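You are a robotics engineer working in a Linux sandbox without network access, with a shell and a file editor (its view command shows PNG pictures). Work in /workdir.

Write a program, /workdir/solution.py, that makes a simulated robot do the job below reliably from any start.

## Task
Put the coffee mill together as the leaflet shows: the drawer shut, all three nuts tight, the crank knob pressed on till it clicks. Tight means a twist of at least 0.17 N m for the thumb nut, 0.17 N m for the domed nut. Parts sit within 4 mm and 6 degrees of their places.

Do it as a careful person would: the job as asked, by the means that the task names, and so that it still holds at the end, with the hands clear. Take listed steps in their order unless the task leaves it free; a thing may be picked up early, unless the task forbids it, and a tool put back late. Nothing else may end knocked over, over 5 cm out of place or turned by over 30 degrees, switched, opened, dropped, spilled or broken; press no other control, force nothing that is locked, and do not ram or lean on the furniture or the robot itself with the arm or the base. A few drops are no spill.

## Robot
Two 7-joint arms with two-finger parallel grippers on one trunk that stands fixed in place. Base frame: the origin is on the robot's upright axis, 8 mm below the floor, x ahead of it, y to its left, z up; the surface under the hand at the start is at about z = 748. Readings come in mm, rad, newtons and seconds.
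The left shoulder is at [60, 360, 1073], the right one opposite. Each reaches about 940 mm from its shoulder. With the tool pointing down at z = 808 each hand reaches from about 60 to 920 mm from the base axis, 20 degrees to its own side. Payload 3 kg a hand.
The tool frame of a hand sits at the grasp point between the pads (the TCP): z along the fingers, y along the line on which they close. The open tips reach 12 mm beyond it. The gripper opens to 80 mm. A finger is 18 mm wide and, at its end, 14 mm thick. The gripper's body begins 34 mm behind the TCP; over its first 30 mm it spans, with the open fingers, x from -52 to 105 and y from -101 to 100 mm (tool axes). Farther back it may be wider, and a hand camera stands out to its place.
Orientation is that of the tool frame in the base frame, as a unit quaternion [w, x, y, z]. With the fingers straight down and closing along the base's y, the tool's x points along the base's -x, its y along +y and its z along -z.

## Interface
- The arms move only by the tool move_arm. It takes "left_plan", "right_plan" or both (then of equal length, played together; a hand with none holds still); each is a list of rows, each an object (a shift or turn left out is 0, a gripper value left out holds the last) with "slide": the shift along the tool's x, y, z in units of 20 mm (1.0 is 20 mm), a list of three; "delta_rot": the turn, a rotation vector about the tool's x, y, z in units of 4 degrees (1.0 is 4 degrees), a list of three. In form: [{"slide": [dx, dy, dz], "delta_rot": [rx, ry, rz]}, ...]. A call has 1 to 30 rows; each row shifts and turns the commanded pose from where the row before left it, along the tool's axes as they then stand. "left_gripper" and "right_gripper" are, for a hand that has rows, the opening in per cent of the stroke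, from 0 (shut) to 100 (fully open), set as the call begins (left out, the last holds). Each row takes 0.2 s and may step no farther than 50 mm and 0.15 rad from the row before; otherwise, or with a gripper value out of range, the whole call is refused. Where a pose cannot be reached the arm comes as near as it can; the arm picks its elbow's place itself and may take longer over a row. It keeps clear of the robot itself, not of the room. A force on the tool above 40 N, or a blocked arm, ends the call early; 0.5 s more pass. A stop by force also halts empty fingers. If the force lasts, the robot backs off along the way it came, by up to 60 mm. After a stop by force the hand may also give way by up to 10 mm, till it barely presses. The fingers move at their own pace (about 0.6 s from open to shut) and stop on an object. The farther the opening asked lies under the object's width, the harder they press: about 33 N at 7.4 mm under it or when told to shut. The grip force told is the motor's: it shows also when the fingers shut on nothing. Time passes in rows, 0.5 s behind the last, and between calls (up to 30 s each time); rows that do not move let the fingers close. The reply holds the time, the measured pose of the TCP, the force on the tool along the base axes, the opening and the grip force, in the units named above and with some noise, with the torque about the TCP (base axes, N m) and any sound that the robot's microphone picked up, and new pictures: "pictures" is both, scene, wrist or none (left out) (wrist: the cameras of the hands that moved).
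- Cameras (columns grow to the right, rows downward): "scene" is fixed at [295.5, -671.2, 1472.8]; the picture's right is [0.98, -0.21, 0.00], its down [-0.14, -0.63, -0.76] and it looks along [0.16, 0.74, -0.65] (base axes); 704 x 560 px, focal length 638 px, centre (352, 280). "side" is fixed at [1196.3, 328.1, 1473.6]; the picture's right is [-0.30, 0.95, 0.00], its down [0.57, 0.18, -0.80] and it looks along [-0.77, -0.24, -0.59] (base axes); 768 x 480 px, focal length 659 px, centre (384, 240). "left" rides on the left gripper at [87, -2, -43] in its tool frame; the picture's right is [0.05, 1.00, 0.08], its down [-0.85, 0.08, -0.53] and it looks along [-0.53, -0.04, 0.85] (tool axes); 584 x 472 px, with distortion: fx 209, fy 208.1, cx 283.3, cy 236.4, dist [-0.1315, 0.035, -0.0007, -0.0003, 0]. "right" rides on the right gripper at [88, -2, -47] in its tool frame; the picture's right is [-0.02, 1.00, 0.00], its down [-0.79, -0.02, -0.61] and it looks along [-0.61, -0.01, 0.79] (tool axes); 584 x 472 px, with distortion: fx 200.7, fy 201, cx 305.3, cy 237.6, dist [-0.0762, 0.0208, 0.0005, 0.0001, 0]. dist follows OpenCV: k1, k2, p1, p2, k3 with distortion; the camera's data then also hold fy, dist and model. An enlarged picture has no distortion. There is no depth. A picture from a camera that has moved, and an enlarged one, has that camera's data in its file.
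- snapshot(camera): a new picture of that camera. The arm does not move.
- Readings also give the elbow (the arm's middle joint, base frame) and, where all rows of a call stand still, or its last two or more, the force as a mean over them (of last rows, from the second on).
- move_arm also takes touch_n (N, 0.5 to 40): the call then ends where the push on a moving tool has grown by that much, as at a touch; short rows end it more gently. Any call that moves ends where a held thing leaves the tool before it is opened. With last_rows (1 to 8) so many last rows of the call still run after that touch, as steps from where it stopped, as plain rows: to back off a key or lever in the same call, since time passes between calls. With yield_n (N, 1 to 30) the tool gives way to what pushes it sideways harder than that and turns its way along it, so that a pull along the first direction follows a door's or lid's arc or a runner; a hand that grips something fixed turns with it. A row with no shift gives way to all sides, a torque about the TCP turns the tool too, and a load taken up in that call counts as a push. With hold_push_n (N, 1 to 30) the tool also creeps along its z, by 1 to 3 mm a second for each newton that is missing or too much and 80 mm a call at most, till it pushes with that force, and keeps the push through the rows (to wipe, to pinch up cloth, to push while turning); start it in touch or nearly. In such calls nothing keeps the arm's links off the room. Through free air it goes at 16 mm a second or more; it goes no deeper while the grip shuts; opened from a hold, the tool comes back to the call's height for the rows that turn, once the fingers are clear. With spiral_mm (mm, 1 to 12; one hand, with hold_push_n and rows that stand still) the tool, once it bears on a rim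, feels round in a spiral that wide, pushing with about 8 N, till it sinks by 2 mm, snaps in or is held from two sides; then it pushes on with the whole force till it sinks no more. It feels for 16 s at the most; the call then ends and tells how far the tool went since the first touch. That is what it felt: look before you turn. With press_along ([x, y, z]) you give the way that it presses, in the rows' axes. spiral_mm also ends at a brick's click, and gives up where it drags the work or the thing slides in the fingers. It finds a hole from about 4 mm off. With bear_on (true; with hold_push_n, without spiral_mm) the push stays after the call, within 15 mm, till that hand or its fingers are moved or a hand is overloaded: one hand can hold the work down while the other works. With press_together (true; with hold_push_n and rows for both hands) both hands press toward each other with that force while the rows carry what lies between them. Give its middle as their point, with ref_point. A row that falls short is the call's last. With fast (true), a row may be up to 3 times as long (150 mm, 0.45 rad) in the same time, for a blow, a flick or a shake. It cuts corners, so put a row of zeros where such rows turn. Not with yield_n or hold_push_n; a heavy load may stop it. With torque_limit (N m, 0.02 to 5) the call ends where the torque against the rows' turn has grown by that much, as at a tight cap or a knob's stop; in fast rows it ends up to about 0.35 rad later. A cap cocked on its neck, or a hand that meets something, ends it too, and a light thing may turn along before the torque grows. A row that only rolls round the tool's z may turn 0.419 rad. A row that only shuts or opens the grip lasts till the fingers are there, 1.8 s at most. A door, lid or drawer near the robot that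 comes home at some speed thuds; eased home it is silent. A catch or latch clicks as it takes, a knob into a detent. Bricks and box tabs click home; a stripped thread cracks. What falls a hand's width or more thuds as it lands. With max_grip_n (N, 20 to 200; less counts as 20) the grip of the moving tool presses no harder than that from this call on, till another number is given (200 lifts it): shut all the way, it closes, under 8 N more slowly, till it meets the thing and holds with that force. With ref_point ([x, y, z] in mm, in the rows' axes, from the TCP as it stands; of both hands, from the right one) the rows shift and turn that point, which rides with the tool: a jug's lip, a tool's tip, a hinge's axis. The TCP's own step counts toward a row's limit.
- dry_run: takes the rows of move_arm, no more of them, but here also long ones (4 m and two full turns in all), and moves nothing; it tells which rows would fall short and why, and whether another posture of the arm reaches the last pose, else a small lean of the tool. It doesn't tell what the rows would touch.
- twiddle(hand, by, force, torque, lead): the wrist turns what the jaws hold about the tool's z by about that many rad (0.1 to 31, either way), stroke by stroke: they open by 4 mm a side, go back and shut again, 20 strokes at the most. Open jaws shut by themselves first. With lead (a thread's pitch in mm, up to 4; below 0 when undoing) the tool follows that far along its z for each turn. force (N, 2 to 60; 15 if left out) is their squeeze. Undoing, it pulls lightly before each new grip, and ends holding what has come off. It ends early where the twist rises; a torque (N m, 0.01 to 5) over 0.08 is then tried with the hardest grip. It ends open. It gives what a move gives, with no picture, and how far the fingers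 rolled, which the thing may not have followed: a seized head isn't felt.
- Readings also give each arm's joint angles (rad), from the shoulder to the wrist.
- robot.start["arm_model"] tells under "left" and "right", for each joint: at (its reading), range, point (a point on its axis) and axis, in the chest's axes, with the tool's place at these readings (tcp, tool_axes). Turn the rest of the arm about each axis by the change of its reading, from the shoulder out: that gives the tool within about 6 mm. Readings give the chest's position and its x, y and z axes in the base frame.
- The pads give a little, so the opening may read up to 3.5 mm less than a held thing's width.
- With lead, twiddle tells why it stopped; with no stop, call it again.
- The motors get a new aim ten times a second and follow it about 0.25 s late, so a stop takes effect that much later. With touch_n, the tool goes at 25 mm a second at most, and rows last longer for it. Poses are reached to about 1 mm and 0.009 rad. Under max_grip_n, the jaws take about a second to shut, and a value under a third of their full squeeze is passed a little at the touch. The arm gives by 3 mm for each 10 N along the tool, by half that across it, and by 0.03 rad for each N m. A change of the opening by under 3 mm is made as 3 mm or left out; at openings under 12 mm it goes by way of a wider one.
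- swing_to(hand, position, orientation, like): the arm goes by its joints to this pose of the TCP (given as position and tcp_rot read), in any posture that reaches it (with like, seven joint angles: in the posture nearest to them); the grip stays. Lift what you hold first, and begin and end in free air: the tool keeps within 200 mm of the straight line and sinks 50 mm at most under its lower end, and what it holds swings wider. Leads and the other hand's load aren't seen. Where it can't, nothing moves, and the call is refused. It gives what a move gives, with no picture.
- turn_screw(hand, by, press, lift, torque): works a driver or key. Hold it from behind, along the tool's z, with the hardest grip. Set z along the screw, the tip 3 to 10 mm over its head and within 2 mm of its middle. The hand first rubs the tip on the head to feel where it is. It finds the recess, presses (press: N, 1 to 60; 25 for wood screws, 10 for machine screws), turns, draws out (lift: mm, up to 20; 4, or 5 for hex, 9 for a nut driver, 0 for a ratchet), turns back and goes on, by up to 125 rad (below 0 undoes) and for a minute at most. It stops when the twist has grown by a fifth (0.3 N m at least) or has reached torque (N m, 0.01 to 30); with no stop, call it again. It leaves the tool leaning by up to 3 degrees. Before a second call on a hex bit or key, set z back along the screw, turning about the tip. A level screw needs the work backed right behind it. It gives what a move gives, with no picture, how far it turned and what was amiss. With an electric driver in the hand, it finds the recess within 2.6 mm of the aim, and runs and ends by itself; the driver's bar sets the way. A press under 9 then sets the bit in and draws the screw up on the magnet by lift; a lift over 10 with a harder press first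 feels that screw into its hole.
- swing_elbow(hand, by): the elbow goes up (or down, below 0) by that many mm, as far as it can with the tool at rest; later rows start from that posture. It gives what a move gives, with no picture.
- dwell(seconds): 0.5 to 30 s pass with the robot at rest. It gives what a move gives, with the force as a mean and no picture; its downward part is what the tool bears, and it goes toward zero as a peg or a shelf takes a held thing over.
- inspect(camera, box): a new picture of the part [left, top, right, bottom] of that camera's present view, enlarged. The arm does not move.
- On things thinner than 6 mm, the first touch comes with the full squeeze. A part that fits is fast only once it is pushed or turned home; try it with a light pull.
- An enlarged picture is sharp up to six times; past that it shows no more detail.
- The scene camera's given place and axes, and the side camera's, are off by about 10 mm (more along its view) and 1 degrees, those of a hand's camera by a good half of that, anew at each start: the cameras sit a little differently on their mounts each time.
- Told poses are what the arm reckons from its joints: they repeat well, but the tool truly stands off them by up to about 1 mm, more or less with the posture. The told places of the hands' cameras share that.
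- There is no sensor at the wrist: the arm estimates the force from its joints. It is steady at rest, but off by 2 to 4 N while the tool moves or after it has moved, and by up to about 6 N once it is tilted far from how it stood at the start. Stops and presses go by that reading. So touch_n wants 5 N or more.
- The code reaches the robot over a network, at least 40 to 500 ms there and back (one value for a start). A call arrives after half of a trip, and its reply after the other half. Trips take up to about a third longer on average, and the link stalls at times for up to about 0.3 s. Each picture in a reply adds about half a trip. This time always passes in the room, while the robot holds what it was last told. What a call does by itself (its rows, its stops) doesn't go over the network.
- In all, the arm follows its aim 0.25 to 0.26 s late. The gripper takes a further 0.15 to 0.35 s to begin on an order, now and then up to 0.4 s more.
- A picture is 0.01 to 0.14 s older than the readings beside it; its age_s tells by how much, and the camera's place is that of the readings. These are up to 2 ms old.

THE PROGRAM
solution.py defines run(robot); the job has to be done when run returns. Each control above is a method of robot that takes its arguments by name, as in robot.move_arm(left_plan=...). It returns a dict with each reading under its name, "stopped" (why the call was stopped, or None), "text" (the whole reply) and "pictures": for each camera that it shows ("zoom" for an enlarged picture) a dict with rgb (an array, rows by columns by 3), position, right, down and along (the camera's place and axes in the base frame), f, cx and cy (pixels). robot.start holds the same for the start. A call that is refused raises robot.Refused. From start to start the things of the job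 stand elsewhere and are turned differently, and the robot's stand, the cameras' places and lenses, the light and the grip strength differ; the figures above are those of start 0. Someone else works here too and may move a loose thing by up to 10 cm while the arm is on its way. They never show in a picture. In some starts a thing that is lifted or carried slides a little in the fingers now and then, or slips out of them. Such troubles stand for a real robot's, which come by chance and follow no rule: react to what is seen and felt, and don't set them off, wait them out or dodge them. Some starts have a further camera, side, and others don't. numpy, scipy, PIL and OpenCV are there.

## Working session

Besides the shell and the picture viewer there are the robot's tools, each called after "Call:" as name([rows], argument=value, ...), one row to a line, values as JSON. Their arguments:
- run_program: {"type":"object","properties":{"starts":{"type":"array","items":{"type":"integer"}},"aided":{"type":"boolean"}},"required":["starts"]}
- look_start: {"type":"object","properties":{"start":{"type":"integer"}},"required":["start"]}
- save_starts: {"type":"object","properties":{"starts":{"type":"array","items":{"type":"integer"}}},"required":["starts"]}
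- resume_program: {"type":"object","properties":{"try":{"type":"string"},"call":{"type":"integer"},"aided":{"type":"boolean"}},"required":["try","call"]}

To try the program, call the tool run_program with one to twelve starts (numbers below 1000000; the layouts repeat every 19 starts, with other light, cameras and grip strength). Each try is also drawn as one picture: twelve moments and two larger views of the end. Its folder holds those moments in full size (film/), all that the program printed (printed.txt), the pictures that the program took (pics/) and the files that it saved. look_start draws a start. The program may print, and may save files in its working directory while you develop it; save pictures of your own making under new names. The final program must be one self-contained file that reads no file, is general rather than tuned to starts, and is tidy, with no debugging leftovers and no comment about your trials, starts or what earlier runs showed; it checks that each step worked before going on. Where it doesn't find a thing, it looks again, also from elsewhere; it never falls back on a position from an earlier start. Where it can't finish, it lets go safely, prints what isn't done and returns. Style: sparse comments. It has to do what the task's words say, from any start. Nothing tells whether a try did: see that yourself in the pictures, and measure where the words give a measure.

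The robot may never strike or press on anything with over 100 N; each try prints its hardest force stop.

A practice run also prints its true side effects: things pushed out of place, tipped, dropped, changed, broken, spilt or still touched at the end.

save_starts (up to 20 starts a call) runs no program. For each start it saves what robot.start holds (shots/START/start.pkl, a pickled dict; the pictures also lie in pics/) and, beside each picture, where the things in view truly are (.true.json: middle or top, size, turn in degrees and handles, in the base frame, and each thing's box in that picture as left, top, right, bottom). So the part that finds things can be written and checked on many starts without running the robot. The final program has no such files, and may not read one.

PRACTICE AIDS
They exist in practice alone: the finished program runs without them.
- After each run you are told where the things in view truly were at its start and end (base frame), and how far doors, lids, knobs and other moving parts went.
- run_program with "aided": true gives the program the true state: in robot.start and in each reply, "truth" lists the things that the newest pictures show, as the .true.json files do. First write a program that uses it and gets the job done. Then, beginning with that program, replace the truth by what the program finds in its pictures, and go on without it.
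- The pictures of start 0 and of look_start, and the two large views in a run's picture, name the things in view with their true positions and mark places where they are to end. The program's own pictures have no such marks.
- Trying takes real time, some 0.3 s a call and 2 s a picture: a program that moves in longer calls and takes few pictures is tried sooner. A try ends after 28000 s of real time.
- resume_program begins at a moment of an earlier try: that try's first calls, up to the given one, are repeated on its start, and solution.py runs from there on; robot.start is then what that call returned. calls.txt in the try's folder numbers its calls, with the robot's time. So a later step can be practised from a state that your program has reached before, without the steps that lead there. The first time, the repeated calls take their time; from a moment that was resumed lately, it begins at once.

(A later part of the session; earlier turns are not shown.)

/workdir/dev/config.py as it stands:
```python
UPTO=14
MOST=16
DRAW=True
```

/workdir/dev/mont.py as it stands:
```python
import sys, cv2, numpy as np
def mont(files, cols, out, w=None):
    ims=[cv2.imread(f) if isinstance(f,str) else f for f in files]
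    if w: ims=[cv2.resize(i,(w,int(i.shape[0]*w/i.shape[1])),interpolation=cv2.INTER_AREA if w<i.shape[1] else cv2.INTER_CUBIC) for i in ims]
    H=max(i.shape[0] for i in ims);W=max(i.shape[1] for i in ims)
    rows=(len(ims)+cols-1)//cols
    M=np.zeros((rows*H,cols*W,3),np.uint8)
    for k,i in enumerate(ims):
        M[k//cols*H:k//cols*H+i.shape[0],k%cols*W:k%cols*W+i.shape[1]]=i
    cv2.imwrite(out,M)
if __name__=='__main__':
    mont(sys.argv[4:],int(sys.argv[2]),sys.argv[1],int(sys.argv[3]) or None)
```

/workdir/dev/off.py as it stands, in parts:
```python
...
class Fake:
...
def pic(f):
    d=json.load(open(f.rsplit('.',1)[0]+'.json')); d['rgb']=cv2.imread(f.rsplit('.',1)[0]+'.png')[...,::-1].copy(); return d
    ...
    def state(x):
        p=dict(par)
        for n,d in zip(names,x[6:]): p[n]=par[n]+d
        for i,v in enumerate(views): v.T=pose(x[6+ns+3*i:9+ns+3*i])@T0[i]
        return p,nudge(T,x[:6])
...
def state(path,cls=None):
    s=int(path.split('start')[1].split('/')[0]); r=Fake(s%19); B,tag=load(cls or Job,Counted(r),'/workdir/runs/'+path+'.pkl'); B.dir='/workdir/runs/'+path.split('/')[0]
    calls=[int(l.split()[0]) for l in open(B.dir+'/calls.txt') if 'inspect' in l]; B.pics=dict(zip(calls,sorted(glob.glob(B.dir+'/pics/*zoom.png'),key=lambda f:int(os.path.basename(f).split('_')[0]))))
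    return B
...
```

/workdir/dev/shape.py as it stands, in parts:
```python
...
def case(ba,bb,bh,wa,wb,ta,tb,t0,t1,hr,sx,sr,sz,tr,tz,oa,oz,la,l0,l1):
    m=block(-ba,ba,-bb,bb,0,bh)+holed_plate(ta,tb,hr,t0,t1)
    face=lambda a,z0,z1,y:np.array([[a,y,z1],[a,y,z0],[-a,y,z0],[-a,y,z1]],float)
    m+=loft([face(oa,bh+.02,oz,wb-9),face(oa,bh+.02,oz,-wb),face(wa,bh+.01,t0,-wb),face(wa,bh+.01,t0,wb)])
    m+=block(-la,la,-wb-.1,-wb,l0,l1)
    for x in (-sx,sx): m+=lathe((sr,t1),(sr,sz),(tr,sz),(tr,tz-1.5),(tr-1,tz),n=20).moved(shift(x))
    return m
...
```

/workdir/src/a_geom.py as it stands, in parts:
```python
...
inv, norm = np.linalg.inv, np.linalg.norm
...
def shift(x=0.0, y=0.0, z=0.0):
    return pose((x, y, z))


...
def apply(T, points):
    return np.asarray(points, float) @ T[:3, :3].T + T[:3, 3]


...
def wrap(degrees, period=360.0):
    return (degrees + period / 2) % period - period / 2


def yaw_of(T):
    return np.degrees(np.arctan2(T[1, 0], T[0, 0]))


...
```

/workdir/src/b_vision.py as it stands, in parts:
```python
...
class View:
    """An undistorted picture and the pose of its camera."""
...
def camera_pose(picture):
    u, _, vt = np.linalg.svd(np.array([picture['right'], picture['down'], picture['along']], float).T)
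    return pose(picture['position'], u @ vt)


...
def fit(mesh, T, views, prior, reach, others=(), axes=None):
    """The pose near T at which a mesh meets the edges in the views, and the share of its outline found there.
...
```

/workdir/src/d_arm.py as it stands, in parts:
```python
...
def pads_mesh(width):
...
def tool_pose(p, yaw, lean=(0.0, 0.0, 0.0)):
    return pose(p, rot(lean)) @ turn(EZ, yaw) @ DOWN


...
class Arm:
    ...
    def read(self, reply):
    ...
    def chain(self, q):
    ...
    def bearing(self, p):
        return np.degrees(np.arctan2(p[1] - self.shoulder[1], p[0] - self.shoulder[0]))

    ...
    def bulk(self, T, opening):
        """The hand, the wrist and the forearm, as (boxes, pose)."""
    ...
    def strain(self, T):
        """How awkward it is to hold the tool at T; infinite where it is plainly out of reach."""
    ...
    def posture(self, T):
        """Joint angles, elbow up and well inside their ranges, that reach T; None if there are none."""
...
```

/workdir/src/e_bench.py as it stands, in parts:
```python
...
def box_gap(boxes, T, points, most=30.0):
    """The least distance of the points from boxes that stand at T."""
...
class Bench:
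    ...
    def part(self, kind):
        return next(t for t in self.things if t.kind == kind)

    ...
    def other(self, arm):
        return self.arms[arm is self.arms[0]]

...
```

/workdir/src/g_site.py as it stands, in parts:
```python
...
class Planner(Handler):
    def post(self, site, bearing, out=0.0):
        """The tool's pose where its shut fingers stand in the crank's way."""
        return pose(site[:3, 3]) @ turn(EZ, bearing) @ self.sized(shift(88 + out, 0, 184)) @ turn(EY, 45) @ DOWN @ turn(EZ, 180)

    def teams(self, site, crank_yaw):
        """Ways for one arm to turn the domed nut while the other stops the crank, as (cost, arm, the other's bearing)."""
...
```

View /workdir/v/a.png

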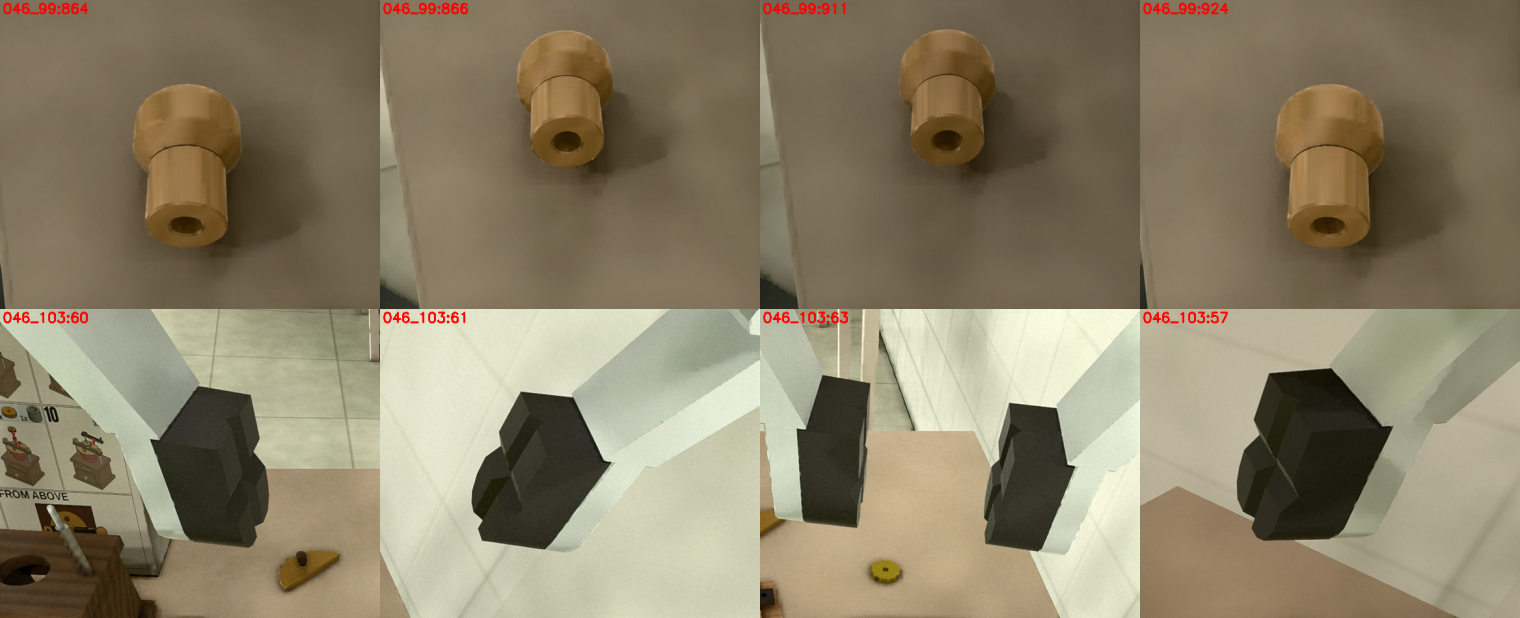

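```bash
cd /workdir && sed -n '/^def viewat/,$p' dev/off.py; cat > /tmp/a.py <<'E'
exec(open('/workdir/dev/off.py').read())
import time
for s in (103,104,106,95,102,100):
    p=sorted(glob.glob(f'/workdir/runs/046_start{s}/state_*.pkl'),key=lambda f:int(f.split('_')[-1][:-4]))[0]
    B=state(p[14:-4]); ks=sorted(B.pics)
    first=18+2*(4+6)
    for j in range(6):
        n=ks[first+j]; a=B.arms[j//3]; P=pic(B.pics[n]); told=camera_pose(P)@inv(a.bracket); w=(80,80,24)[j%3]
        v=View(P,[]); mesh=pads_mesh(w); out=[]
        for ys,ws in (((0,),(0,)),((0,-3,3),(0,)),((0,-3,3),(-1.5,-.7,0,.7,1.5) if w<80 else (0,))):
            fits=[(*fit(pads_mesh(w+dw),told@shift(0,y,z),[v],[1,1,2,0,0,.5],2,axes=told),dw) for z in range(-15,16,3) for y in ys for dw in ws]
            T,q,dw=max(fits,key=lambda f:f[1]); out.append(f'{(inv(told)@T)[:3,3].round(1)} {q:.2f} {dw}')
        if s==103 or w<80: print(s,n,j,*out,sep=' | ')
E
python3 /tmp/a.py
```

```text
def viewat(B,n,side,width):
    a=B.arms[side=='right']; p=pic(B.pics[n]); return a.view(p,camera_pose(p)@inv(a.bracket),width)
103 | 56 | 0 | [-1.  -0.2 12.5] 0.21 0 | [-3.4 -2.4  0.4] 0.31 0 | [-3.4 -2.4  0.4] 0.31 0
103 | 57 | 1 | [ 0.5  0.4 -3.1] 0.22 0 | [-6.6  0.4  1.5] 0.54 0 | [-6.6  0.4  1.5] 0.54 0
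103 | 59 | 2 | [-5.3 -0.5  0.7] 0.35 0 | [-5.8  0.5  1. ] 0.39 0 | [-6.5 -0.   1.4] 0.58 -0.7
103 | 60 | 3 | [-2.   0.2  5.7] 0.54 0 | [-2.   0.2  5.7] 0.54 0 | [-2.   0.2  5.7] 0.54 0
103 | 61 | 4 | [-2.3  0.2  6.2] 0.50 0 | [-2.2  0.3  6.1] 0.50 0 | [-2.2  0.3  6.1] 0.50 0
103 | 63 | 5 | [-2.9  0.4  6.4] 0.58 0 | [-2.9  0.4  6.4] 0.58 0 | [-2.9  0.4  6.4] 0.58 0
104 | 58 | 2 | [ 0.9  1.1 -0.4] 0.59 0 | [ 0.9  1.1 -0.4] 0.59 0 | [ 0.9  1.1 -0.4] 0.59 0
104 | 62 | 5 | [-2.4  1.8  8.3] 0.59 0 | [-2.4  1.8  8.3] 0.59 0 | [-2.4  1.8  8.3] 0.59 0
106 | 59 | 2 | [ 0.8 -0.2 -3.1] 0.26 0 | [-5.2  2.9  2.5] 0.31 0 | [-6.5  2.3 -0.4] 0.57 -0.7
106 | 63 | 5 | [ 1.1 -0.6 -9.5] 0.58 0 | [ 1.1 -0.6 -9.5] 0.58 0 | [ 1.1 -0.6 -9.5] 0.58 0
95 | 59 | 2 | [ 1.1 -0.8 -7.8] 0.23 0 | [ 1.1 -0.8 -7.8] 0.23 0 | [ 1.8 -1.8 -8.2] 0.30 1.5
95 | 63 | 5 | [ 4.6 -0.2  1.4] 0.36 0 | [ 4.6 -0.2  1.4] 0.36 0 | [ 2.  -0.5  3.5] 0.43 1.5
102 | 59 | 2 | [ 1.3  1.  14.6] 0.22 0 | [ 3.4  5.1 -8. ] 0.58 0 | [ 3.4  5.1 -8. ] 0.58 0
102 | 63 | 5 | [-0.   1.3 -3.1] 0.52 0 | [-0.   1.3 -3.1] 0.52 0 | [-1.5  1.2 -2.4] 0.53 0.7
100 | 59 | 2 | [  0.6   1.  -10.7] 0.49 0 | [  0.6   1.  -10.7] 0.49 0 | [  2.1   0.9 -11.5] 0.50 -0.7
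100 | 63 | 5 | [  1.1  -0.5 -16.5] 0.18 0 | [ 1.3  3.8 -1.7] 0.23 0 | [-0.7  3.9 -0.2] 0.24 1.5
```

```bash
cd /workdir && cat > /tmp/a.py <<'E'
exec(open('/workdir/dev/off.py').read())
def pts(boxes,T):
    return np.vstack([apply(T,np.array(np.meshgrid(*[np.linspace(b[2*i],b[2*i+1],max(2,int((b[2*i+1]-b[2*i])/8))) for i in range(3)])).reshape(3,-1).T) for b in boxes])
for d in sorted(glob.glob('/workdir/runs/04[36]_start*')):
    L=[l for l in open(d+'/log.txt') if l.startswith('== saved') and '(2, None)' in l]
    if not L: continue
    B=state(d[14:]+'/state_'+L[0].split()[2])
    _,arm,yaw=min(B.teams(B.case.T,yaw_of(B.part('crank').T)),key=lambda t:t[0]); o=B.other(arm)
    nut=apply(B.case.T,[0,0,198*B.scale]); P=B.post(B.case.T,yaw); out=[]
    for dy in (40,0,-40):
        A=arm.bulk(tool_pose(nut,yaw+dy),28); O=o.bulk(P,0)
        out.append([[round(box_gap(*a,pts(*b),150)) for b in O[:2]] for a in A[:2]])
    print(d[-8:],arm.side,round(wrap(yaw-o.bearing(nut)-180)*o.sign),round(wrap(arm.bearing(nut)+180-yaw)),round(B.scale,2),*out, 'BLOCK' if 'near the other' in open(d+'/log.txt').read() else '')
E
python3 /tmp/a.py
```

```text
_start79 left -15 -74 0.99 [[18, 64], [7, 8]] [[22, 91], [7, 8]] [[18, 93], [7, 8]] BLOCK
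_start83 left -15 -74 1.0 [[18, 63], [7, 7]] [[23, 89], [7, 7]] [[18, 93], [7, 7]] 
_start84 left -15 -79 1.01 [[19, 63], [16, 15]] [[24, 89], [16, 15]] [[19, 94], [16, 15]] 
_start85 right -15 79 1.02 [[20, 94], [16, 14]] [[25, 89], [16, 14]] [[20, 63], [16, 14]] 
_start87 left -15 -77 1.05 [[22, 67], [16, 16]] [[27, 93], [16, 16]] [[22, 97], [16, 16]] 
_start91 left -15 -82 0.97 [[16, 61], [17, 18]] [[21, 87], [17, 18]] [[16, 91], [17, 18]] 
_start93 left -15 -95 1.04 [[21, 61], [31, 38]] [[26, 87], [31, 38]] [[21, 95], [31, 38]] 
start100 left -15 -88 1.05 [[22, 64], [29, 30]] [[27, 90], [29, 30]] [[22, 96], [29, 30]] 
start101 left -15 -77 1.04 [[22, 66], [15, 14]] [[27, 92], [15, 14]] [[22, 96], [15, 14]] BLOCK
start102 left -15 -76 1.0 [[18, 63], [11, 10]] [[23, 89], [11, 10]] [[18, 93], [11, 10]] 
start103 left -15 -79 1.01 [[19, 63], [16, 15]] [[24, 89], [16, 15]] [[19, 94], [16, 15]] 
start104 right -15 78 1.02 [[20, 94], [16, 14]] [[25, 89], [16, 14]] [[20, 63], [16, 14]] 
start105 left 0 -56 0.98 [[16, 89], [0, 40]] [[21, 128], [0, 40]] [[16, 89], [0, 40]] 
start106 left -15 -80 1.04 [[22, 66], [19, 19]] [[27, 92], [19, 19]] [[22, 97], [19, 19]] 
_start95 left -15 -86 1.01 [[19, 62], [25, 25]] [[23, 88], [25, 25]] [[19, 93], [25, 25]] 
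_start96 right -15 79 0.97 [[16, 90], [13, 9]] [[21, 83], [13, 9]] [[16, 57], [13, 9]] 
_start97 left -15 -74 1.04 [[21, 67], [9, 11]] [[26, 94], [9, 11]] [[21, 96], [9, 11]] 
_start98 left -15 -74 0.99 [[18, 64], [7, 8]] [[22, 90], [7, 8]] [[18, 93], [7, 8]] 
_start99 left -15 -69 1.04 [[22, 68], [2, 5]] [[27, 95], [2, 5]] [[22, 97], [2, 5]] 
```

```bash
cd /workdir && cat > /tmp/a.py <<'E'
exec(open('/workdir/dev/off.py').read())
def segs(a,T):
    q=a.posture(T)
    if q is None: return None
    _,p,ax=a.chain(q); f=apply(T,[0,0,-100])
    return np.vstack([np.linspace(u,v,12) for u,v in ((p[3],p[4]),(p[4],p[6]),(p[6],f))])
for d in ['043_start79','046_start101','046_start99','046_start105','046_start97','043_start93','043_start83']:
    L=[l for l in open('/workdir/runs/'+d+'/log.txt') if l.startswith('== saved') and '(2, None)' in l]
    B=state(d+'/state_'+L[0].split()[2])
    _,arm,yaw=min(B.teams(B.case.T,yaw_of(B.part('crank').T)),key=lambda t:t[0]); o=B.other(arm)
    nut=apply(B.case.T,[0,0,198*B.scale]); out=[]
    for aside in (30,15,0,-15,-30,-45):
        b=o.bearing(nut)+180+aside*o.sign; P=B.post(B.case.T,b); A=segs(arm,tool_pose(nut,b)); O=segs(o,P)
        out.append('-' if A is None or O is None else f"{aside}:{cKDTree(A).query(O)[0].min():.0f}/{max(arm.strain(tool_pose(nut,b+k)) for k in (-45,45)):.1f}/{o.strain(P):.1f}")
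    print(d,*out)
E
python3 /tmp/a.py; grep -B12 "near the other" runs/046_start101/log.txt | grep elbow;  sed -n '/mounted domed/,/near the other/p' runs/043_start79/log.txt | grep elbow
```

```text
043_start79 30:155/inf/6.2 15:159/3.4/5.8 0:163/2.1/5.7 -15:164/1.3/5.6 -30:164/0.7/5.6 -45:164/0.3/5.7
046_start101 - - 0:168/2.0/5.7 -15:168/1.1/5.6 -30:168/0.6/5.6 -45:168/0.3/5.6
046_start99 30:157/inf/6.3 15:161/inf/5.8 0:166/2.6/5.7 -15:168/1.5/5.7 -30:168/0.9/5.7 -45:168/0.4/6.2
046_start105 30:152/inf/6.2 15:157/3.7/5.8 0:161/2.4/5.7 -15:162/1.4/5.6 -30:162/0.8/5.7 -45:162/0.4/5.9
046_start97 30:158/inf/6.2 15:163/3.4/5.8 0:167/2.2/5.7 -15:168/1.3/5.6 -30:168/0.7/5.6 -45:168/0.3/5.7
043_start93 - - - -15:168/0.5/5.7 -30:168/0.2/5.6 -45:168/0.1/5.6
043_start83 - - 0:163/2.2/5.7 -15:164/1.3/5.6 -30:164/0.7/5.6 -45:164/0.4/5.6
  elbow right -123 -123 [ 0.16  0.17  0.47  2.28  1.94  0.14 -2.18] (np.float64(0.9486920765241351), np.float64(0.22854017088017825))
```

```bash
cd /workdir && ls && wc -l src/*.py && cat build.py && cat dev/mk.sh && cat dev/ed.py
```

```text
__pycache__
build.py
dev
lib0.py
pics
runs
shots
solution.py
src
start0
v
   158 src/a_geom.py
   301 src/b_vision.py
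   175 src/c_parts.py
   280 src/d_arm.py
   212 src/e_bench.py
   384 src/e_survey.py
   315 src/f_hands.py
   154 src/g_site.py
   440 src/h_fit.py
    90 src/i_job.py
  2509 total
import glob,sys
final='final' in sys.argv
files=sorted(glob.glob('/workdir/src/*.py'))+[a for a in sys.argv[1:] if a.endswith('.py')]
s=''.join(open(f).read() for f in files)
if final: s=''.join(l for l in s.splitlines(True) if '#DEV' not in l)
open('/workdir/solution.py','w').write(s); compile(s,'solution.py','exec'); print(len(s.splitlines()),'lines')
#!/bin/bash
# mk.sh [full]
cd /workdir; [ "$1" = full ] && printf 'UPTO=14\nMOST=16\nDRAW=True\n' > dev/config.py
python3 -c "print('\nCONFIG='+repr(open('dev/config.py').read()))" > dev/cfg_inline.py
python3 build.py dev/trace.py dev/exp2.py dev/cfg_inline.py
import glob
def cut(f,a,b,new):
    p="/workdir/src/"+f; s=open(p).read(); i=s.index(a); j=s.index(b,i) if b else len(s); open(p,"w").write(s[:i]+new+s[j:])
def sub(a,b,n=1):
    hits=[(f,open(f).read()) for f in sorted(glob.glob('/workdir/src/*.py'))+['/workdir/dev/exp2.py','/workdir/dev/trace.py']]
    c=sum(s.count(a) for _,s in hits)
    assert c==n,(c,a)
    for f,s in hits:
        if a in s: open(f,'w').write(s.replace(a,b))
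```

```bash
cd /workdir && cat src/a_geom.py src/b_vision.py
```

```text
from collections import namedtuple
from copy import copy
from functools import partial
from itertools import islice

import cv2
import numpy as np
from scipy.spatial import cKDTree
from scipy.spatial.transform import Rotation

EX, EY, EZ = np.eye(3)
inv, norm = np.linalg.inv, np.linalg.norm


# ---------------------------------------------------------------- poses

def rot(vector):
    return cv2.Rodrigues(np.asarray(vector, float))[0]


def rotvec(R):
    return Rotation.from_matrix(R[:3, :3]).as_rotvec()


def pose(p=(0, 0, 0), R=None):
    T = np.eye(4)
    T[:3, 3] = p
    if R is not None:
        T[:3, :3] = R[:3, :3]
    return T


def shift(x=0.0, y=0.0, z=0.0):
    return pose((x, y, z))


def turn(axis, degrees):
    return pose(R=rot(np.asarray(axis) * np.radians(degrees)))


def apply(T, points):
    return np.asarray(points, float) @ T[:3, :3].T + T[:3, 3]


def unit(v):
    return v / np.maximum(norm(v, axis=-1, keepdims=True), 1e-12)


def wrap(degrees, period=360.0):
    return (degrees + period / 2) % period - period / 2


def yaw_of(T):
    return np.degrees(np.arctan2(T[1, 0], T[0, 0]))


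def angle(a, b):
    return np.degrees(np.arccos(np.clip(unit(a) @ unit(b), -1, 1)))


def nudge(T, d):
    """T shifted by d[:3] and turned about its own origin by d[3:] (degrees), in base axes."""
    return pose(T[:3, 3] + d[:3], rot(np.radians(d[3:6])) @ T[:3, :3])


# ---------------------------------------------------------------- meshes

class Mesh:
    """Triangles, and the edges between them that can show in a picture."""

    def __init__(self, vertices, triangles):
        self.V, self.F = np.asarray(vertices, float), np.asarray(triangles, int)
        self.sketches, self._edges, self._cloud = {}, None, None

    def __add__(self, other):
        return Mesh(np.vstack([self.V, other.V]), np.vstack([self.F, other.F + len(self.V)]))

    def moved(self, T):
        return Mesh(apply(T, self.V), self.F)

    def scaled(self, factor):
        return Mesh(self.V * factor, self.F)

    def box(self, margin=0.0):
        return np.c_[self.V.min(0) - margin, self.V.max(0) + margin].reshape(1, 6)

    def corners(self, margin=0.0):
        return block(*self.box(margin)[0]).V

    def cloud(self):
        """Points spread over the surface."""
        if self._cloud is None:
            spacing = np.clip(np.ptp(self.V, axis=0).max() / 32, 3.0, 12.0)
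            points = [self.V]
            for a, b, c in self.V[self.F]:
                n = int(max(norm(b - a), norm(c - a), norm(c - b)) / spacing) + 1
                i, j = np.triu_indices(n + 1)
                points.append(a + np.outer(i / n, b - a) + np.outer((j - i) / n, c - a))
            points = np.vstack(points)
            self._cloud = points[np.unique(np.round(points / spacing), axis=0, return_index=True)[1]]
        return self._cloud

    def edges(self):
        if self._edges is None:
            a, b, c = self.V[self.F].transpose(1, 0, 2)
            normals = unit(np.cross(b - a, c - a))
            pairs = np.sort(np.vstack([self.F[:, [0, 1]], self.F[:, [1, 2]], self.F[:, [2, 0]]]), axis=1)
            order = np.lexsort(pairs.T)
            pairs, face = pairs[order], order % len(self.F)
            twin = np.flatnonzero((pairs[1:] == pairs[:-1]).all(1))
            n1, n2 = normals[face[twin]], normals[face[twin + 1]]
            bend = (n1 * n2).sum(1)
            keep = bend < 0.99999
            self._edges = pairs[twin][keep], n1[keep], n2[keep], bend[keep] < 0.6
        return self._edges


def loft(rings, closed=False):
    """A solid through rings of equally many points; a closed one has a bore instead of caps."""
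    n, k = len(rings[0]), len(rings)
    i = np.arange(n)
    j = (i + 1) % n
    V, F = list(rings), []
    for lo in range(k if closed else k - 1):
        a, b = lo * n, (lo + 1) % k * n
        F += [np.c_[a + i, a + j, b + j], np.c_[a + i, b + j, b + i]]
    if not closed:
        V += [rings[0].mean(0)[None], rings[-1].mean(0)[None]]
        F += [np.c_[0 * i + k * n, j, i], np.c_[0 * i + k * n + 1, (k - 1) * n + i, (k - 1) * n + j]]
    return Mesh(np.vstack(V), np.vstack(F))


def circle(r, z, n=36, phase=0.0):
    a = (np.arange(n) + phase) * 2 * np.pi / n
    return np.c_[r * np.cos(a), r * np.sin(a), np.full(n, float(z))]


def lathe(*profile, closed=False, n=36):
    return loft([circle(r, z, n) for r, z in profile], closed)


def oblong(x0, x1, y0, y1, z):
    return np.array([[x1, y1, z], [x0, y1, z], [x0, y0, z], [x1, y0, z]], float)


def block(x0, x1, y0, y1, z0, z1):
    return loft([oblong(x0, x1, y0, y1, z0), oblong(x0, x1, y0, y1, z1)])


def frame(a, b, z, n=32):
    """n points round a rectangle of half sizes a and b, in step with those of a circle."""
    p = circle(1.0, z, n)
    p[:, :2] *= [a, b] / np.abs(p[:, :2]).max(1, keepdims=True)
    return p


def holed_plate(a, b, r, z0, z1):
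    return loft([frame(a, b, z0), frame(a, b, z1), circle(r, z1, 32), circle(r, z0, 32)], closed=True)


# ---------------------------------------------------------------- pictures

class View:
    """An undistorted picture and the pose of its camera."""

    def __init__(self, picture, blockers=()):
        self.rgb = np.asarray(picture['rgb'])
        self.f, self.centre = picture['f'], np.array([picture['cx'], picture['cy']]) - 0.5
        self.T = camera_pose(picture)
        self.size = np.array(self.rgb.shape[1::-1])
        self.blockers = list(blockers)
        self.source = self.seen = self._slopes = None

    @property
    def eye(self):
        return self.T[:3, 3]

    def project(self, points, T=None):
        T = self.T if T is None else T
        X = (points - T[:3, 3]) @ T[:3, :3]
        return self.centre + self.f * X[..., :2] / np.maximum(X[..., 2:], 1.0)

    def rays(self, pixels):
        d = (np.asarray(pixels, float) - self.centre) / self.f
        return np.concatenate([d, np.ones_like(d[..., :1])], -1) @ self.T[:3, :3].T

    def on_level(self, pixels, z):
        d = self.rays(pixels)
        return self.eye + d * (z - self.eye[2]) / np.minimum(d[..., 2:], -1e-3)

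    def inside(self, pixels, margin=3):
        within = ((pixels > margin) & (pixels < self.size - 1 - margin)).all(-1)
        return within if self.seen is None else within & (sample(self.seen, pixels) > 0)

    def per_mm(self, point):
        return self.f / max((point - self.eye) @ self.T[:3, 2], 1.0)

    def slopes(self):
        if self._slopes is None:
            image = cv2.GaussianBlur(self.rgb.astype(np.float32), (0, 0), 1.0)
            self._slopes = [np.int16(cv2.Sobel(image, -1, 1, 0, scale=8)), np.int16(cv2.Sobel(image, -1, 0, 1, scale=8)),
                            np.int16(64 * (cv2.GaussianBlur(image.mean(2), (0, 0), 5.0) + 25.0))]
        return self._slopes

    def slope(self, pixels, normals):
        """The change of colour in the given directions and at right angles to them, and the local brightness."""
        gx, gy, level = (np.float32(sample(image, pixels)) for image in self.slopes())
        c, s = np.float32(normals[..., :1]), np.float32(normals[..., 1:])
        return norm(gx * c + gy * s, axis=-1), norm(gx * s - gy * c, axis=-1), level


def camera_pose(picture):
    u, _, vt = np.linalg.svd(np.array([picture['right'], picture['down'], picture['along']], float).T)
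    return pose(picture['position'], u @ vt)


def sample(image, pixels):
    flat = np.asarray(pixels, np.float32).reshape(-1, 2)
    grid = np.zeros((len(flat) // 1024 + 1, 1024, 2), np.float32)
    grid.reshape(-1, 2)[:len(flat)] = flat
    out = cv2.remap(image, grid, None, cv2.INTER_LINEAR, borderMode=cv2.BORDER_REPLICATE)
    return out.reshape(-1, *image.shape[2:])[:len(flat)].reshape(pixels.shape[:-1] + image.shape[2:])


def mosaic(tiles, bounds, f=640.0):
    """Pictures taken from one place, joined into one that looks straight down and takes in the bounds."""
    R = turn(EX, 180)[:3, :3]
    corners = (bounds - tiles[0].eye) @ R
    corners = f * np.clip(corners[:, :2] / np.maximum(corners[:, 2:], 1), -2, 2)
    lo = np.floor(corners.min(0))
    w, h = np.maximum(corners.max(0) - lo, 16).astype(int)
    view = View({'rgb': np.zeros((h, w, 3), np.uint8), 'f': f, 'cx': -lo[0], 'cy': -lo[1], 'position': tiles[0].eye,
                 'right': R[:, 0], 'down': R[:, 1], 'along': R[:, 2]})
    total, weight = np.zeros((h, w, 3), np.float32), np.zeros((h, w), np.float32)
    square = np.array([[-100, -100], [100, -100], [100, 100], [-100, 100]])
    for tile in tiles:
        pixels = tile.size / 2 + square
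        H = cv2.getPerspectiveTransform(np.float32(pixels), np.float32(view.project(tile.eye + 300 * tile.rays(pixels))))
        inset = np.minimum.outer(*(np.minimum(np.arange(n), np.arange(n)[::-1]) for n in tile.size[::-1]))
        share = cv2.warpPerspective(np.float32(np.maximum(inset - 2, 0)), H, (w, h))
        total += cv2.warpPerspective(cv2.GaussianBlur(tile.rgb, (0, 0), 0.6), H, (w, h)) * share[..., None]
        weight += share
    view.rgb[:] = total / np.maximum(weight, 1e-6)[..., None]
    view.seen = cv2.erode(np.uint8(weight > 0) & ~silhouette(view, tiles[0].blockers), np.ones((9, 9)), borderValue=0)
    return view


def silhouette(view, solids):
    mask = np.zeros(view.size[::-1], np.uint8)
    for mesh, T in solids:
        for triangle in np.int32(np.clip(view.project(apply(T, mesh.V)), -3e4, 3e4).round())[mesh.F]:
            cv2.fillConvexPoly(mask, triangle, 1)
    return mask


def hidden(points, eye, solids):
    """Which points lie behind one of the solids, given as (mesh, pose)."""
    d = points - eye
    reach = norm(d, axis=1)
    d = (d / reach[:, None]).astype(np.float32)
    out = np.zeros(len(points), bool)
    for mesh, T in solids:
        a, b, c = (apply(T, mesh.V) - eye)[mesh.F].transpose(1, 0, 2)
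        n = np.cross(b - a, c - a)
        level = (n * a).sum(1)
        front = level < 0
        a, b, c, n, level = a[front], b[front], c[front], n[front], level[front]
        within = np.ones((len(d), len(a)), bool)
        for p, q in ((a, b), (b, c), (c, a)):
            within &= d @ unit(np.cross(q, p)).T.astype(np.float32) > -1e-7
        i, j = np.nonzero(within)
        depth = level[j] / np.minimum((d[i] * n[j]).sum(1), -1e-9)
        out[i[(depth > 0) & (depth < reach[i] - 0.4)]] = True
    return out


def outline(mesh, T, view, others=(), spacing=4.0, most=500):
    """Points on the edges of a mesh that show in a view, and their directions, in the mesh's frame."""
    pairs, n1, n2, sharp = mesh.edges()
    sight = apply(inv(T), view.eye) - mesh.V[pairs[:, 0]]
    f1, f2 = (n1 * sight).sum(1) > 0, (n2 * sight).sum(1) > 0
    pairs = pairs[(f1 != f2) | (sharp & f1)]
    ends = view.project(apply(T, mesh.V))[pairs]
    run = np.r_[0, np.cumsum(np.minimum(norm(ends[:, 1] - ends[:, 0], axis=1), 3000))]
    at = np.arange(spacing / 2, run[-1], spacing)
    k = np.searchsorted(run, at) - 1
    part = ((at - run[k]) / (run[k + 1] - run[k]))[:, None]
    a, b = mesh.V[pairs[k, 0]], mesh.V[pairs[k, 1]]
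    points = a + part * (b - a)
    world = apply(T, points)
    keep = np.flatnonzero(view.inside(view.project(world)))
    keep = keep[::len(keep) // (2 * most) + 1]
    keep = keep[~hidden(world[keep], view.eye, [(mesh, T), *others])]
    outline.last = pairs[k][keep], part[keep]  #DEV
    return points[keep], unit(b - a)[keep]


def edge_normals(view, points, directions):
    pixels = view.project(points)
    t = unit(view.project(points + 0.1 * directions) - pixels)
    return pixels, np.stack([-t[..., 1], t[..., 0]], -1)


def saturate(contrast):
    return contrast ** 2 / (contrast ** 2 + 0.035 ** 2)


class Match:
    """The picture's edges near the outline of a mesh: up to four for each outline point."""

    def __init__(self, mesh, T, view, others, reach):
        self.view = view
        self.points, directions = outline(mesh, T, view, others)
        self.source = outline.last  #DEV
        self.pixels, self.normals = edge_normals(view, apply(T, self.points), directions @ T[:3, :3].T)
        steps = np.arange(-np.ceil(reach) - 2, np.ceil(reach) + 2.1, 0.5)
        n = self.normals[:, None]
        line = self.pixels[:, None] + n * steps[:, None]
        along = n[..., ::-1] * [1.5, -1.5]
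        g, grain, level = np.mean([view.slope(line + k * along, n) for k in (-1, 0, 1)], 0)
        lo, mid, hi = g[:, :-2], g[:, 1:-1], g[:, 2:]
        contrast = (np.maximum(g - grain, 0) / level * view.inside(line, 1))[:, 1:-1] * (mid > lo) * (mid >= hi)
        place = steps[1:-1] + 0.25 * (hi - lo) / np.maximum(2 * mid - lo - hi, 1e-6) * (contrast > 0)
        best = np.argsort(-contrast, axis=1)[:, :4]
        self.offsets = np.take_along_axis(place, best, 1)
        contrast = np.take_along_axis(contrast, best, 1)
        self.strength = saturate(contrast) * np.sqrt(contrast / (contrast[:, :1] + 1e-6))

    def across(self, pixels):
        return ((pixels - self.pixels) * self.normals).sum(1)

    def pull(self, at, sigma):
        gap = self.offsets - at[:, None]
        w = self.strength * np.exp(-0.5 * (gap / sigma) ** 2)
        total = w.sum(1)
        return (w * gap).sum(1) / (total + 1e-9), total / (total + 0.25)


def settle(matches, place, x, prior, sigmas):
    """Moves the parameters x so that the outlines, at place(x) across their edges, meet the picture's edges."""
    for sigma in sigmas:
        at = place(x)
        flat = np.concatenate(at)
        J = np.array([(np.concatenate(place(x + 1e-2 * e)) - flat) / 1e-2 for e in np.eye(len(x))]).T
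        splits = np.cumsum([len(a) for a in at])[:-1]
        dx = np.zeros(len(x))
        for _ in range(6):
            pulls = [m.pull(a, sigma) for m, a in zip(matches, np.split(flat + J @ dx, splits))]
            gap, w = (np.concatenate(v) for v in zip(*pulls))
            JW = J.T * w / (3 * sigma) ** 2
            dx += np.linalg.solve(JW @ J + np.diag(prior ** -2.0), JW @ gap - (x + dx) / prior ** 2)
        x = x + dx
    return x


def fit(mesh, T, views, prior, reach, others=(), axes=None):
    """The pose near T at which a mesh meets the edges in the views, and the share of its outline found there.

    prior: how far it may be off, as shifts (mm) and turns (degrees) along the given axes.
    reach: how far from its outline edges are sought at first (mm).
    """
    axes = np.eye(3) if axes is None else axes[:3, :3]
    x, prior = np.zeros(6), np.maximum(np.asarray(prior, float), 1e-3)
    reach = max(reach * np.mean([v.per_mm(apply(T, mesh.V.mean(0))) for v in views]), 4.0)

    def posed(x):
        return nudge(T, np.r_[axes @ x[:3], axes @ x[3:]])

    def place(x):
        return [m.across(m.view.project(apply(posed(x), m.points))) for m in matches]

    for r in np.geomspace(reach, 3.0, 2 + int(np.log2(reach / 3.0) * 1.3)):
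        matches = [Match(mesh, posed(x), v, [*others, *v.blockers], r) for v in views]
        x = settle(matches, place, x, prior, [r / 2, r / 3.2])
    found = np.concatenate([m.pull(a, 1.2)[1] for m, a in zip(matches, place(x))])
    quality = found.sum() / (len(found) + 10)
    trace_fit(mesh, T, posed(x), views, others, quality)  #DEV
    return posed(x), quality


def best_fit(fits):
    return max(fits, key=lambda f: f[1])


def clearly_better(new, old):
    return new if new[1] > old[1] + 0.07 else old


class EdgeMap:
    """For a view that looks straight down: how well each place shows an edge of each of eight directions."""
    SEEN = 1024

    def __init__(self, view):
        self.view, self.open = view, view.seen[::2, ::2].copy()
        gx, gy, level = map(np.float32, view.slopes())
        xx, yy, xy = (gx * gx).sum(2), (gy * gy).sum(2), (gx * gy).sum(2)
        strength = 15.49 * saturate(np.sqrt(xx + yy) / level)
        c, s = (xx - yy) / (xx + yy + 1), 2 * xy / (xx + yy + 1)
        self.layers = [cv2.dilate(np.uint8(strength * np.maximum(c * np.cos(a) + s * np.sin(a), 0) ** 2 + 0.5),
                                  np.ones((2, 2)))[::2, ::2].copy() for a in np.float32(np.arange(8) * np.pi / 4)]

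    def covered(self, solids):
        edges = copy(self)
        edges.open = self.open & ~cv2.dilate(silhouette(self.view, solids), np.ones((9, 9)))[::2, ::2]
        return edges

    def spread(self, pixels):
        discs = [cv2.getStructuringElement(cv2.MORPH_ELLIPSE, (2 * round(pixels * k / 2) + 1,) * 2) for k in (0.5, 1.1)]
        return np.array([(sum(cv2.dilate(layer * self.open, d) for d in discs) // 2 + np.uint16(self.SEEN)) * self.open
                         for layer in self.layers])


def sketch(mesh, sight):
    """Up to 60 points of a mesh's outline as it shows from about that direction."""
    key = tuple(np.round(unit(sight) * 3.5))
    if key not in mesh.sketches:
        along, size = -unit(np.array(key) + 0.01), norm(np.ptp(mesh.V, axis=0))
        right = unit(np.cross(along, [0.8, 0.6, 0.01]))
        view = View({'rgb': np.zeros((400, 400, 0)), 'f': 2000, 'cx': 200, 'cy': 200, 'right': right, 'along': along,
                     'down': np.cross(along, right), 'position': mesh.corners().mean(0) - 6 * size * along})
        points, directions = outline(mesh, np.eye(4), view, most=120)
        some = np.linspace(0, len(points) - 1, 60).astype(int)
        mesh.sketches[key] = points[some], directions[some]
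    return mesh.sketches[key]


def search(mesh, stances, maps, area, step, count):
    """The likeliest poses of a mesh, as (score, pose): each of the stances, shifted over the area (x0, x1, y0, y1)."""
    middle = mesh.corners().mean(0)
    layers = [m.spread(step * m.view.per_mm(apply(stances[0], middle))) for m in maps]
    offsets = np.arange(-80, 80, step)
    found = []
    for x, y in np.mgrid[area[0] + 80:area[1] + 80:160, area[2] + 80:area[3] + 80:160].reshape(2, -1).T:
        near = apply(shift(x, y) @ stances[0], middle) + np.mgrid[-70:71:70, -70:71:70, :1].reshape(3, -1).T
        useful = [(m.view, layer) for m, layer in zip(maps, layers) if m.view.inside(m.view.project(near)).any()]
        for T in shift(x, y) @ np.array(stances if useful else []).reshape(-1, 4, 4):
            total = seen = 0
            for view, layer in useful:
                points, directions = sketch(mesh, apply(inv(T), view.eye) - middle)
                points = apply(T, points)
                pixels, normals = edge_normals(view, points, directions @ T[:3, :3].T)
                way = np.round(np.arctan2(normals[:, 1], normals[:, 0]) * 8 / np.pi).astype(int) % 8
                moves = np.outer(view.f / (view.eye[2] - points[:, 2]), offsets)
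                _, h, w = layer.shape
                columns = np.clip((pixels[:, :1] + moves + 1.5) // 2, 0, w - 1).astype(int)
                rows = np.clip((pixels[:, 1:] - moves + 1.5) // 2, 0, h - 1).astype(int)
                sums = layer.take(((way[:, None] * h + rows) * w)[:, None] + columns[..., None]).sum(0, np.uint16)
                total, seen = total + sums % EdgeMap.SEEN, seen + sums // EdgeMap.SEEN
            score = np.float32(total / 15 / (np.maximum(seen, 42) + 6))
            peaks = np.argwhere((score > 0.2) & (score >= cv2.dilate(score, np.ones((9, 9)))))
            for i, j in sorted(peaks, key=lambda p: -score[p[0], p[1]])[:3]:
                found.append((score[i, j], shift(offsets[i], offsets[j]) @ T))
    best = []
    for score, T in sorted(found, key=lambda f: -f[0]):
        if all(norm(apply(T - other, mesh.corners()), axis=1).max() > 4 * step for _, other in best):
            best.append((score, T))
            if len(best) == count:
                break
    return best
```

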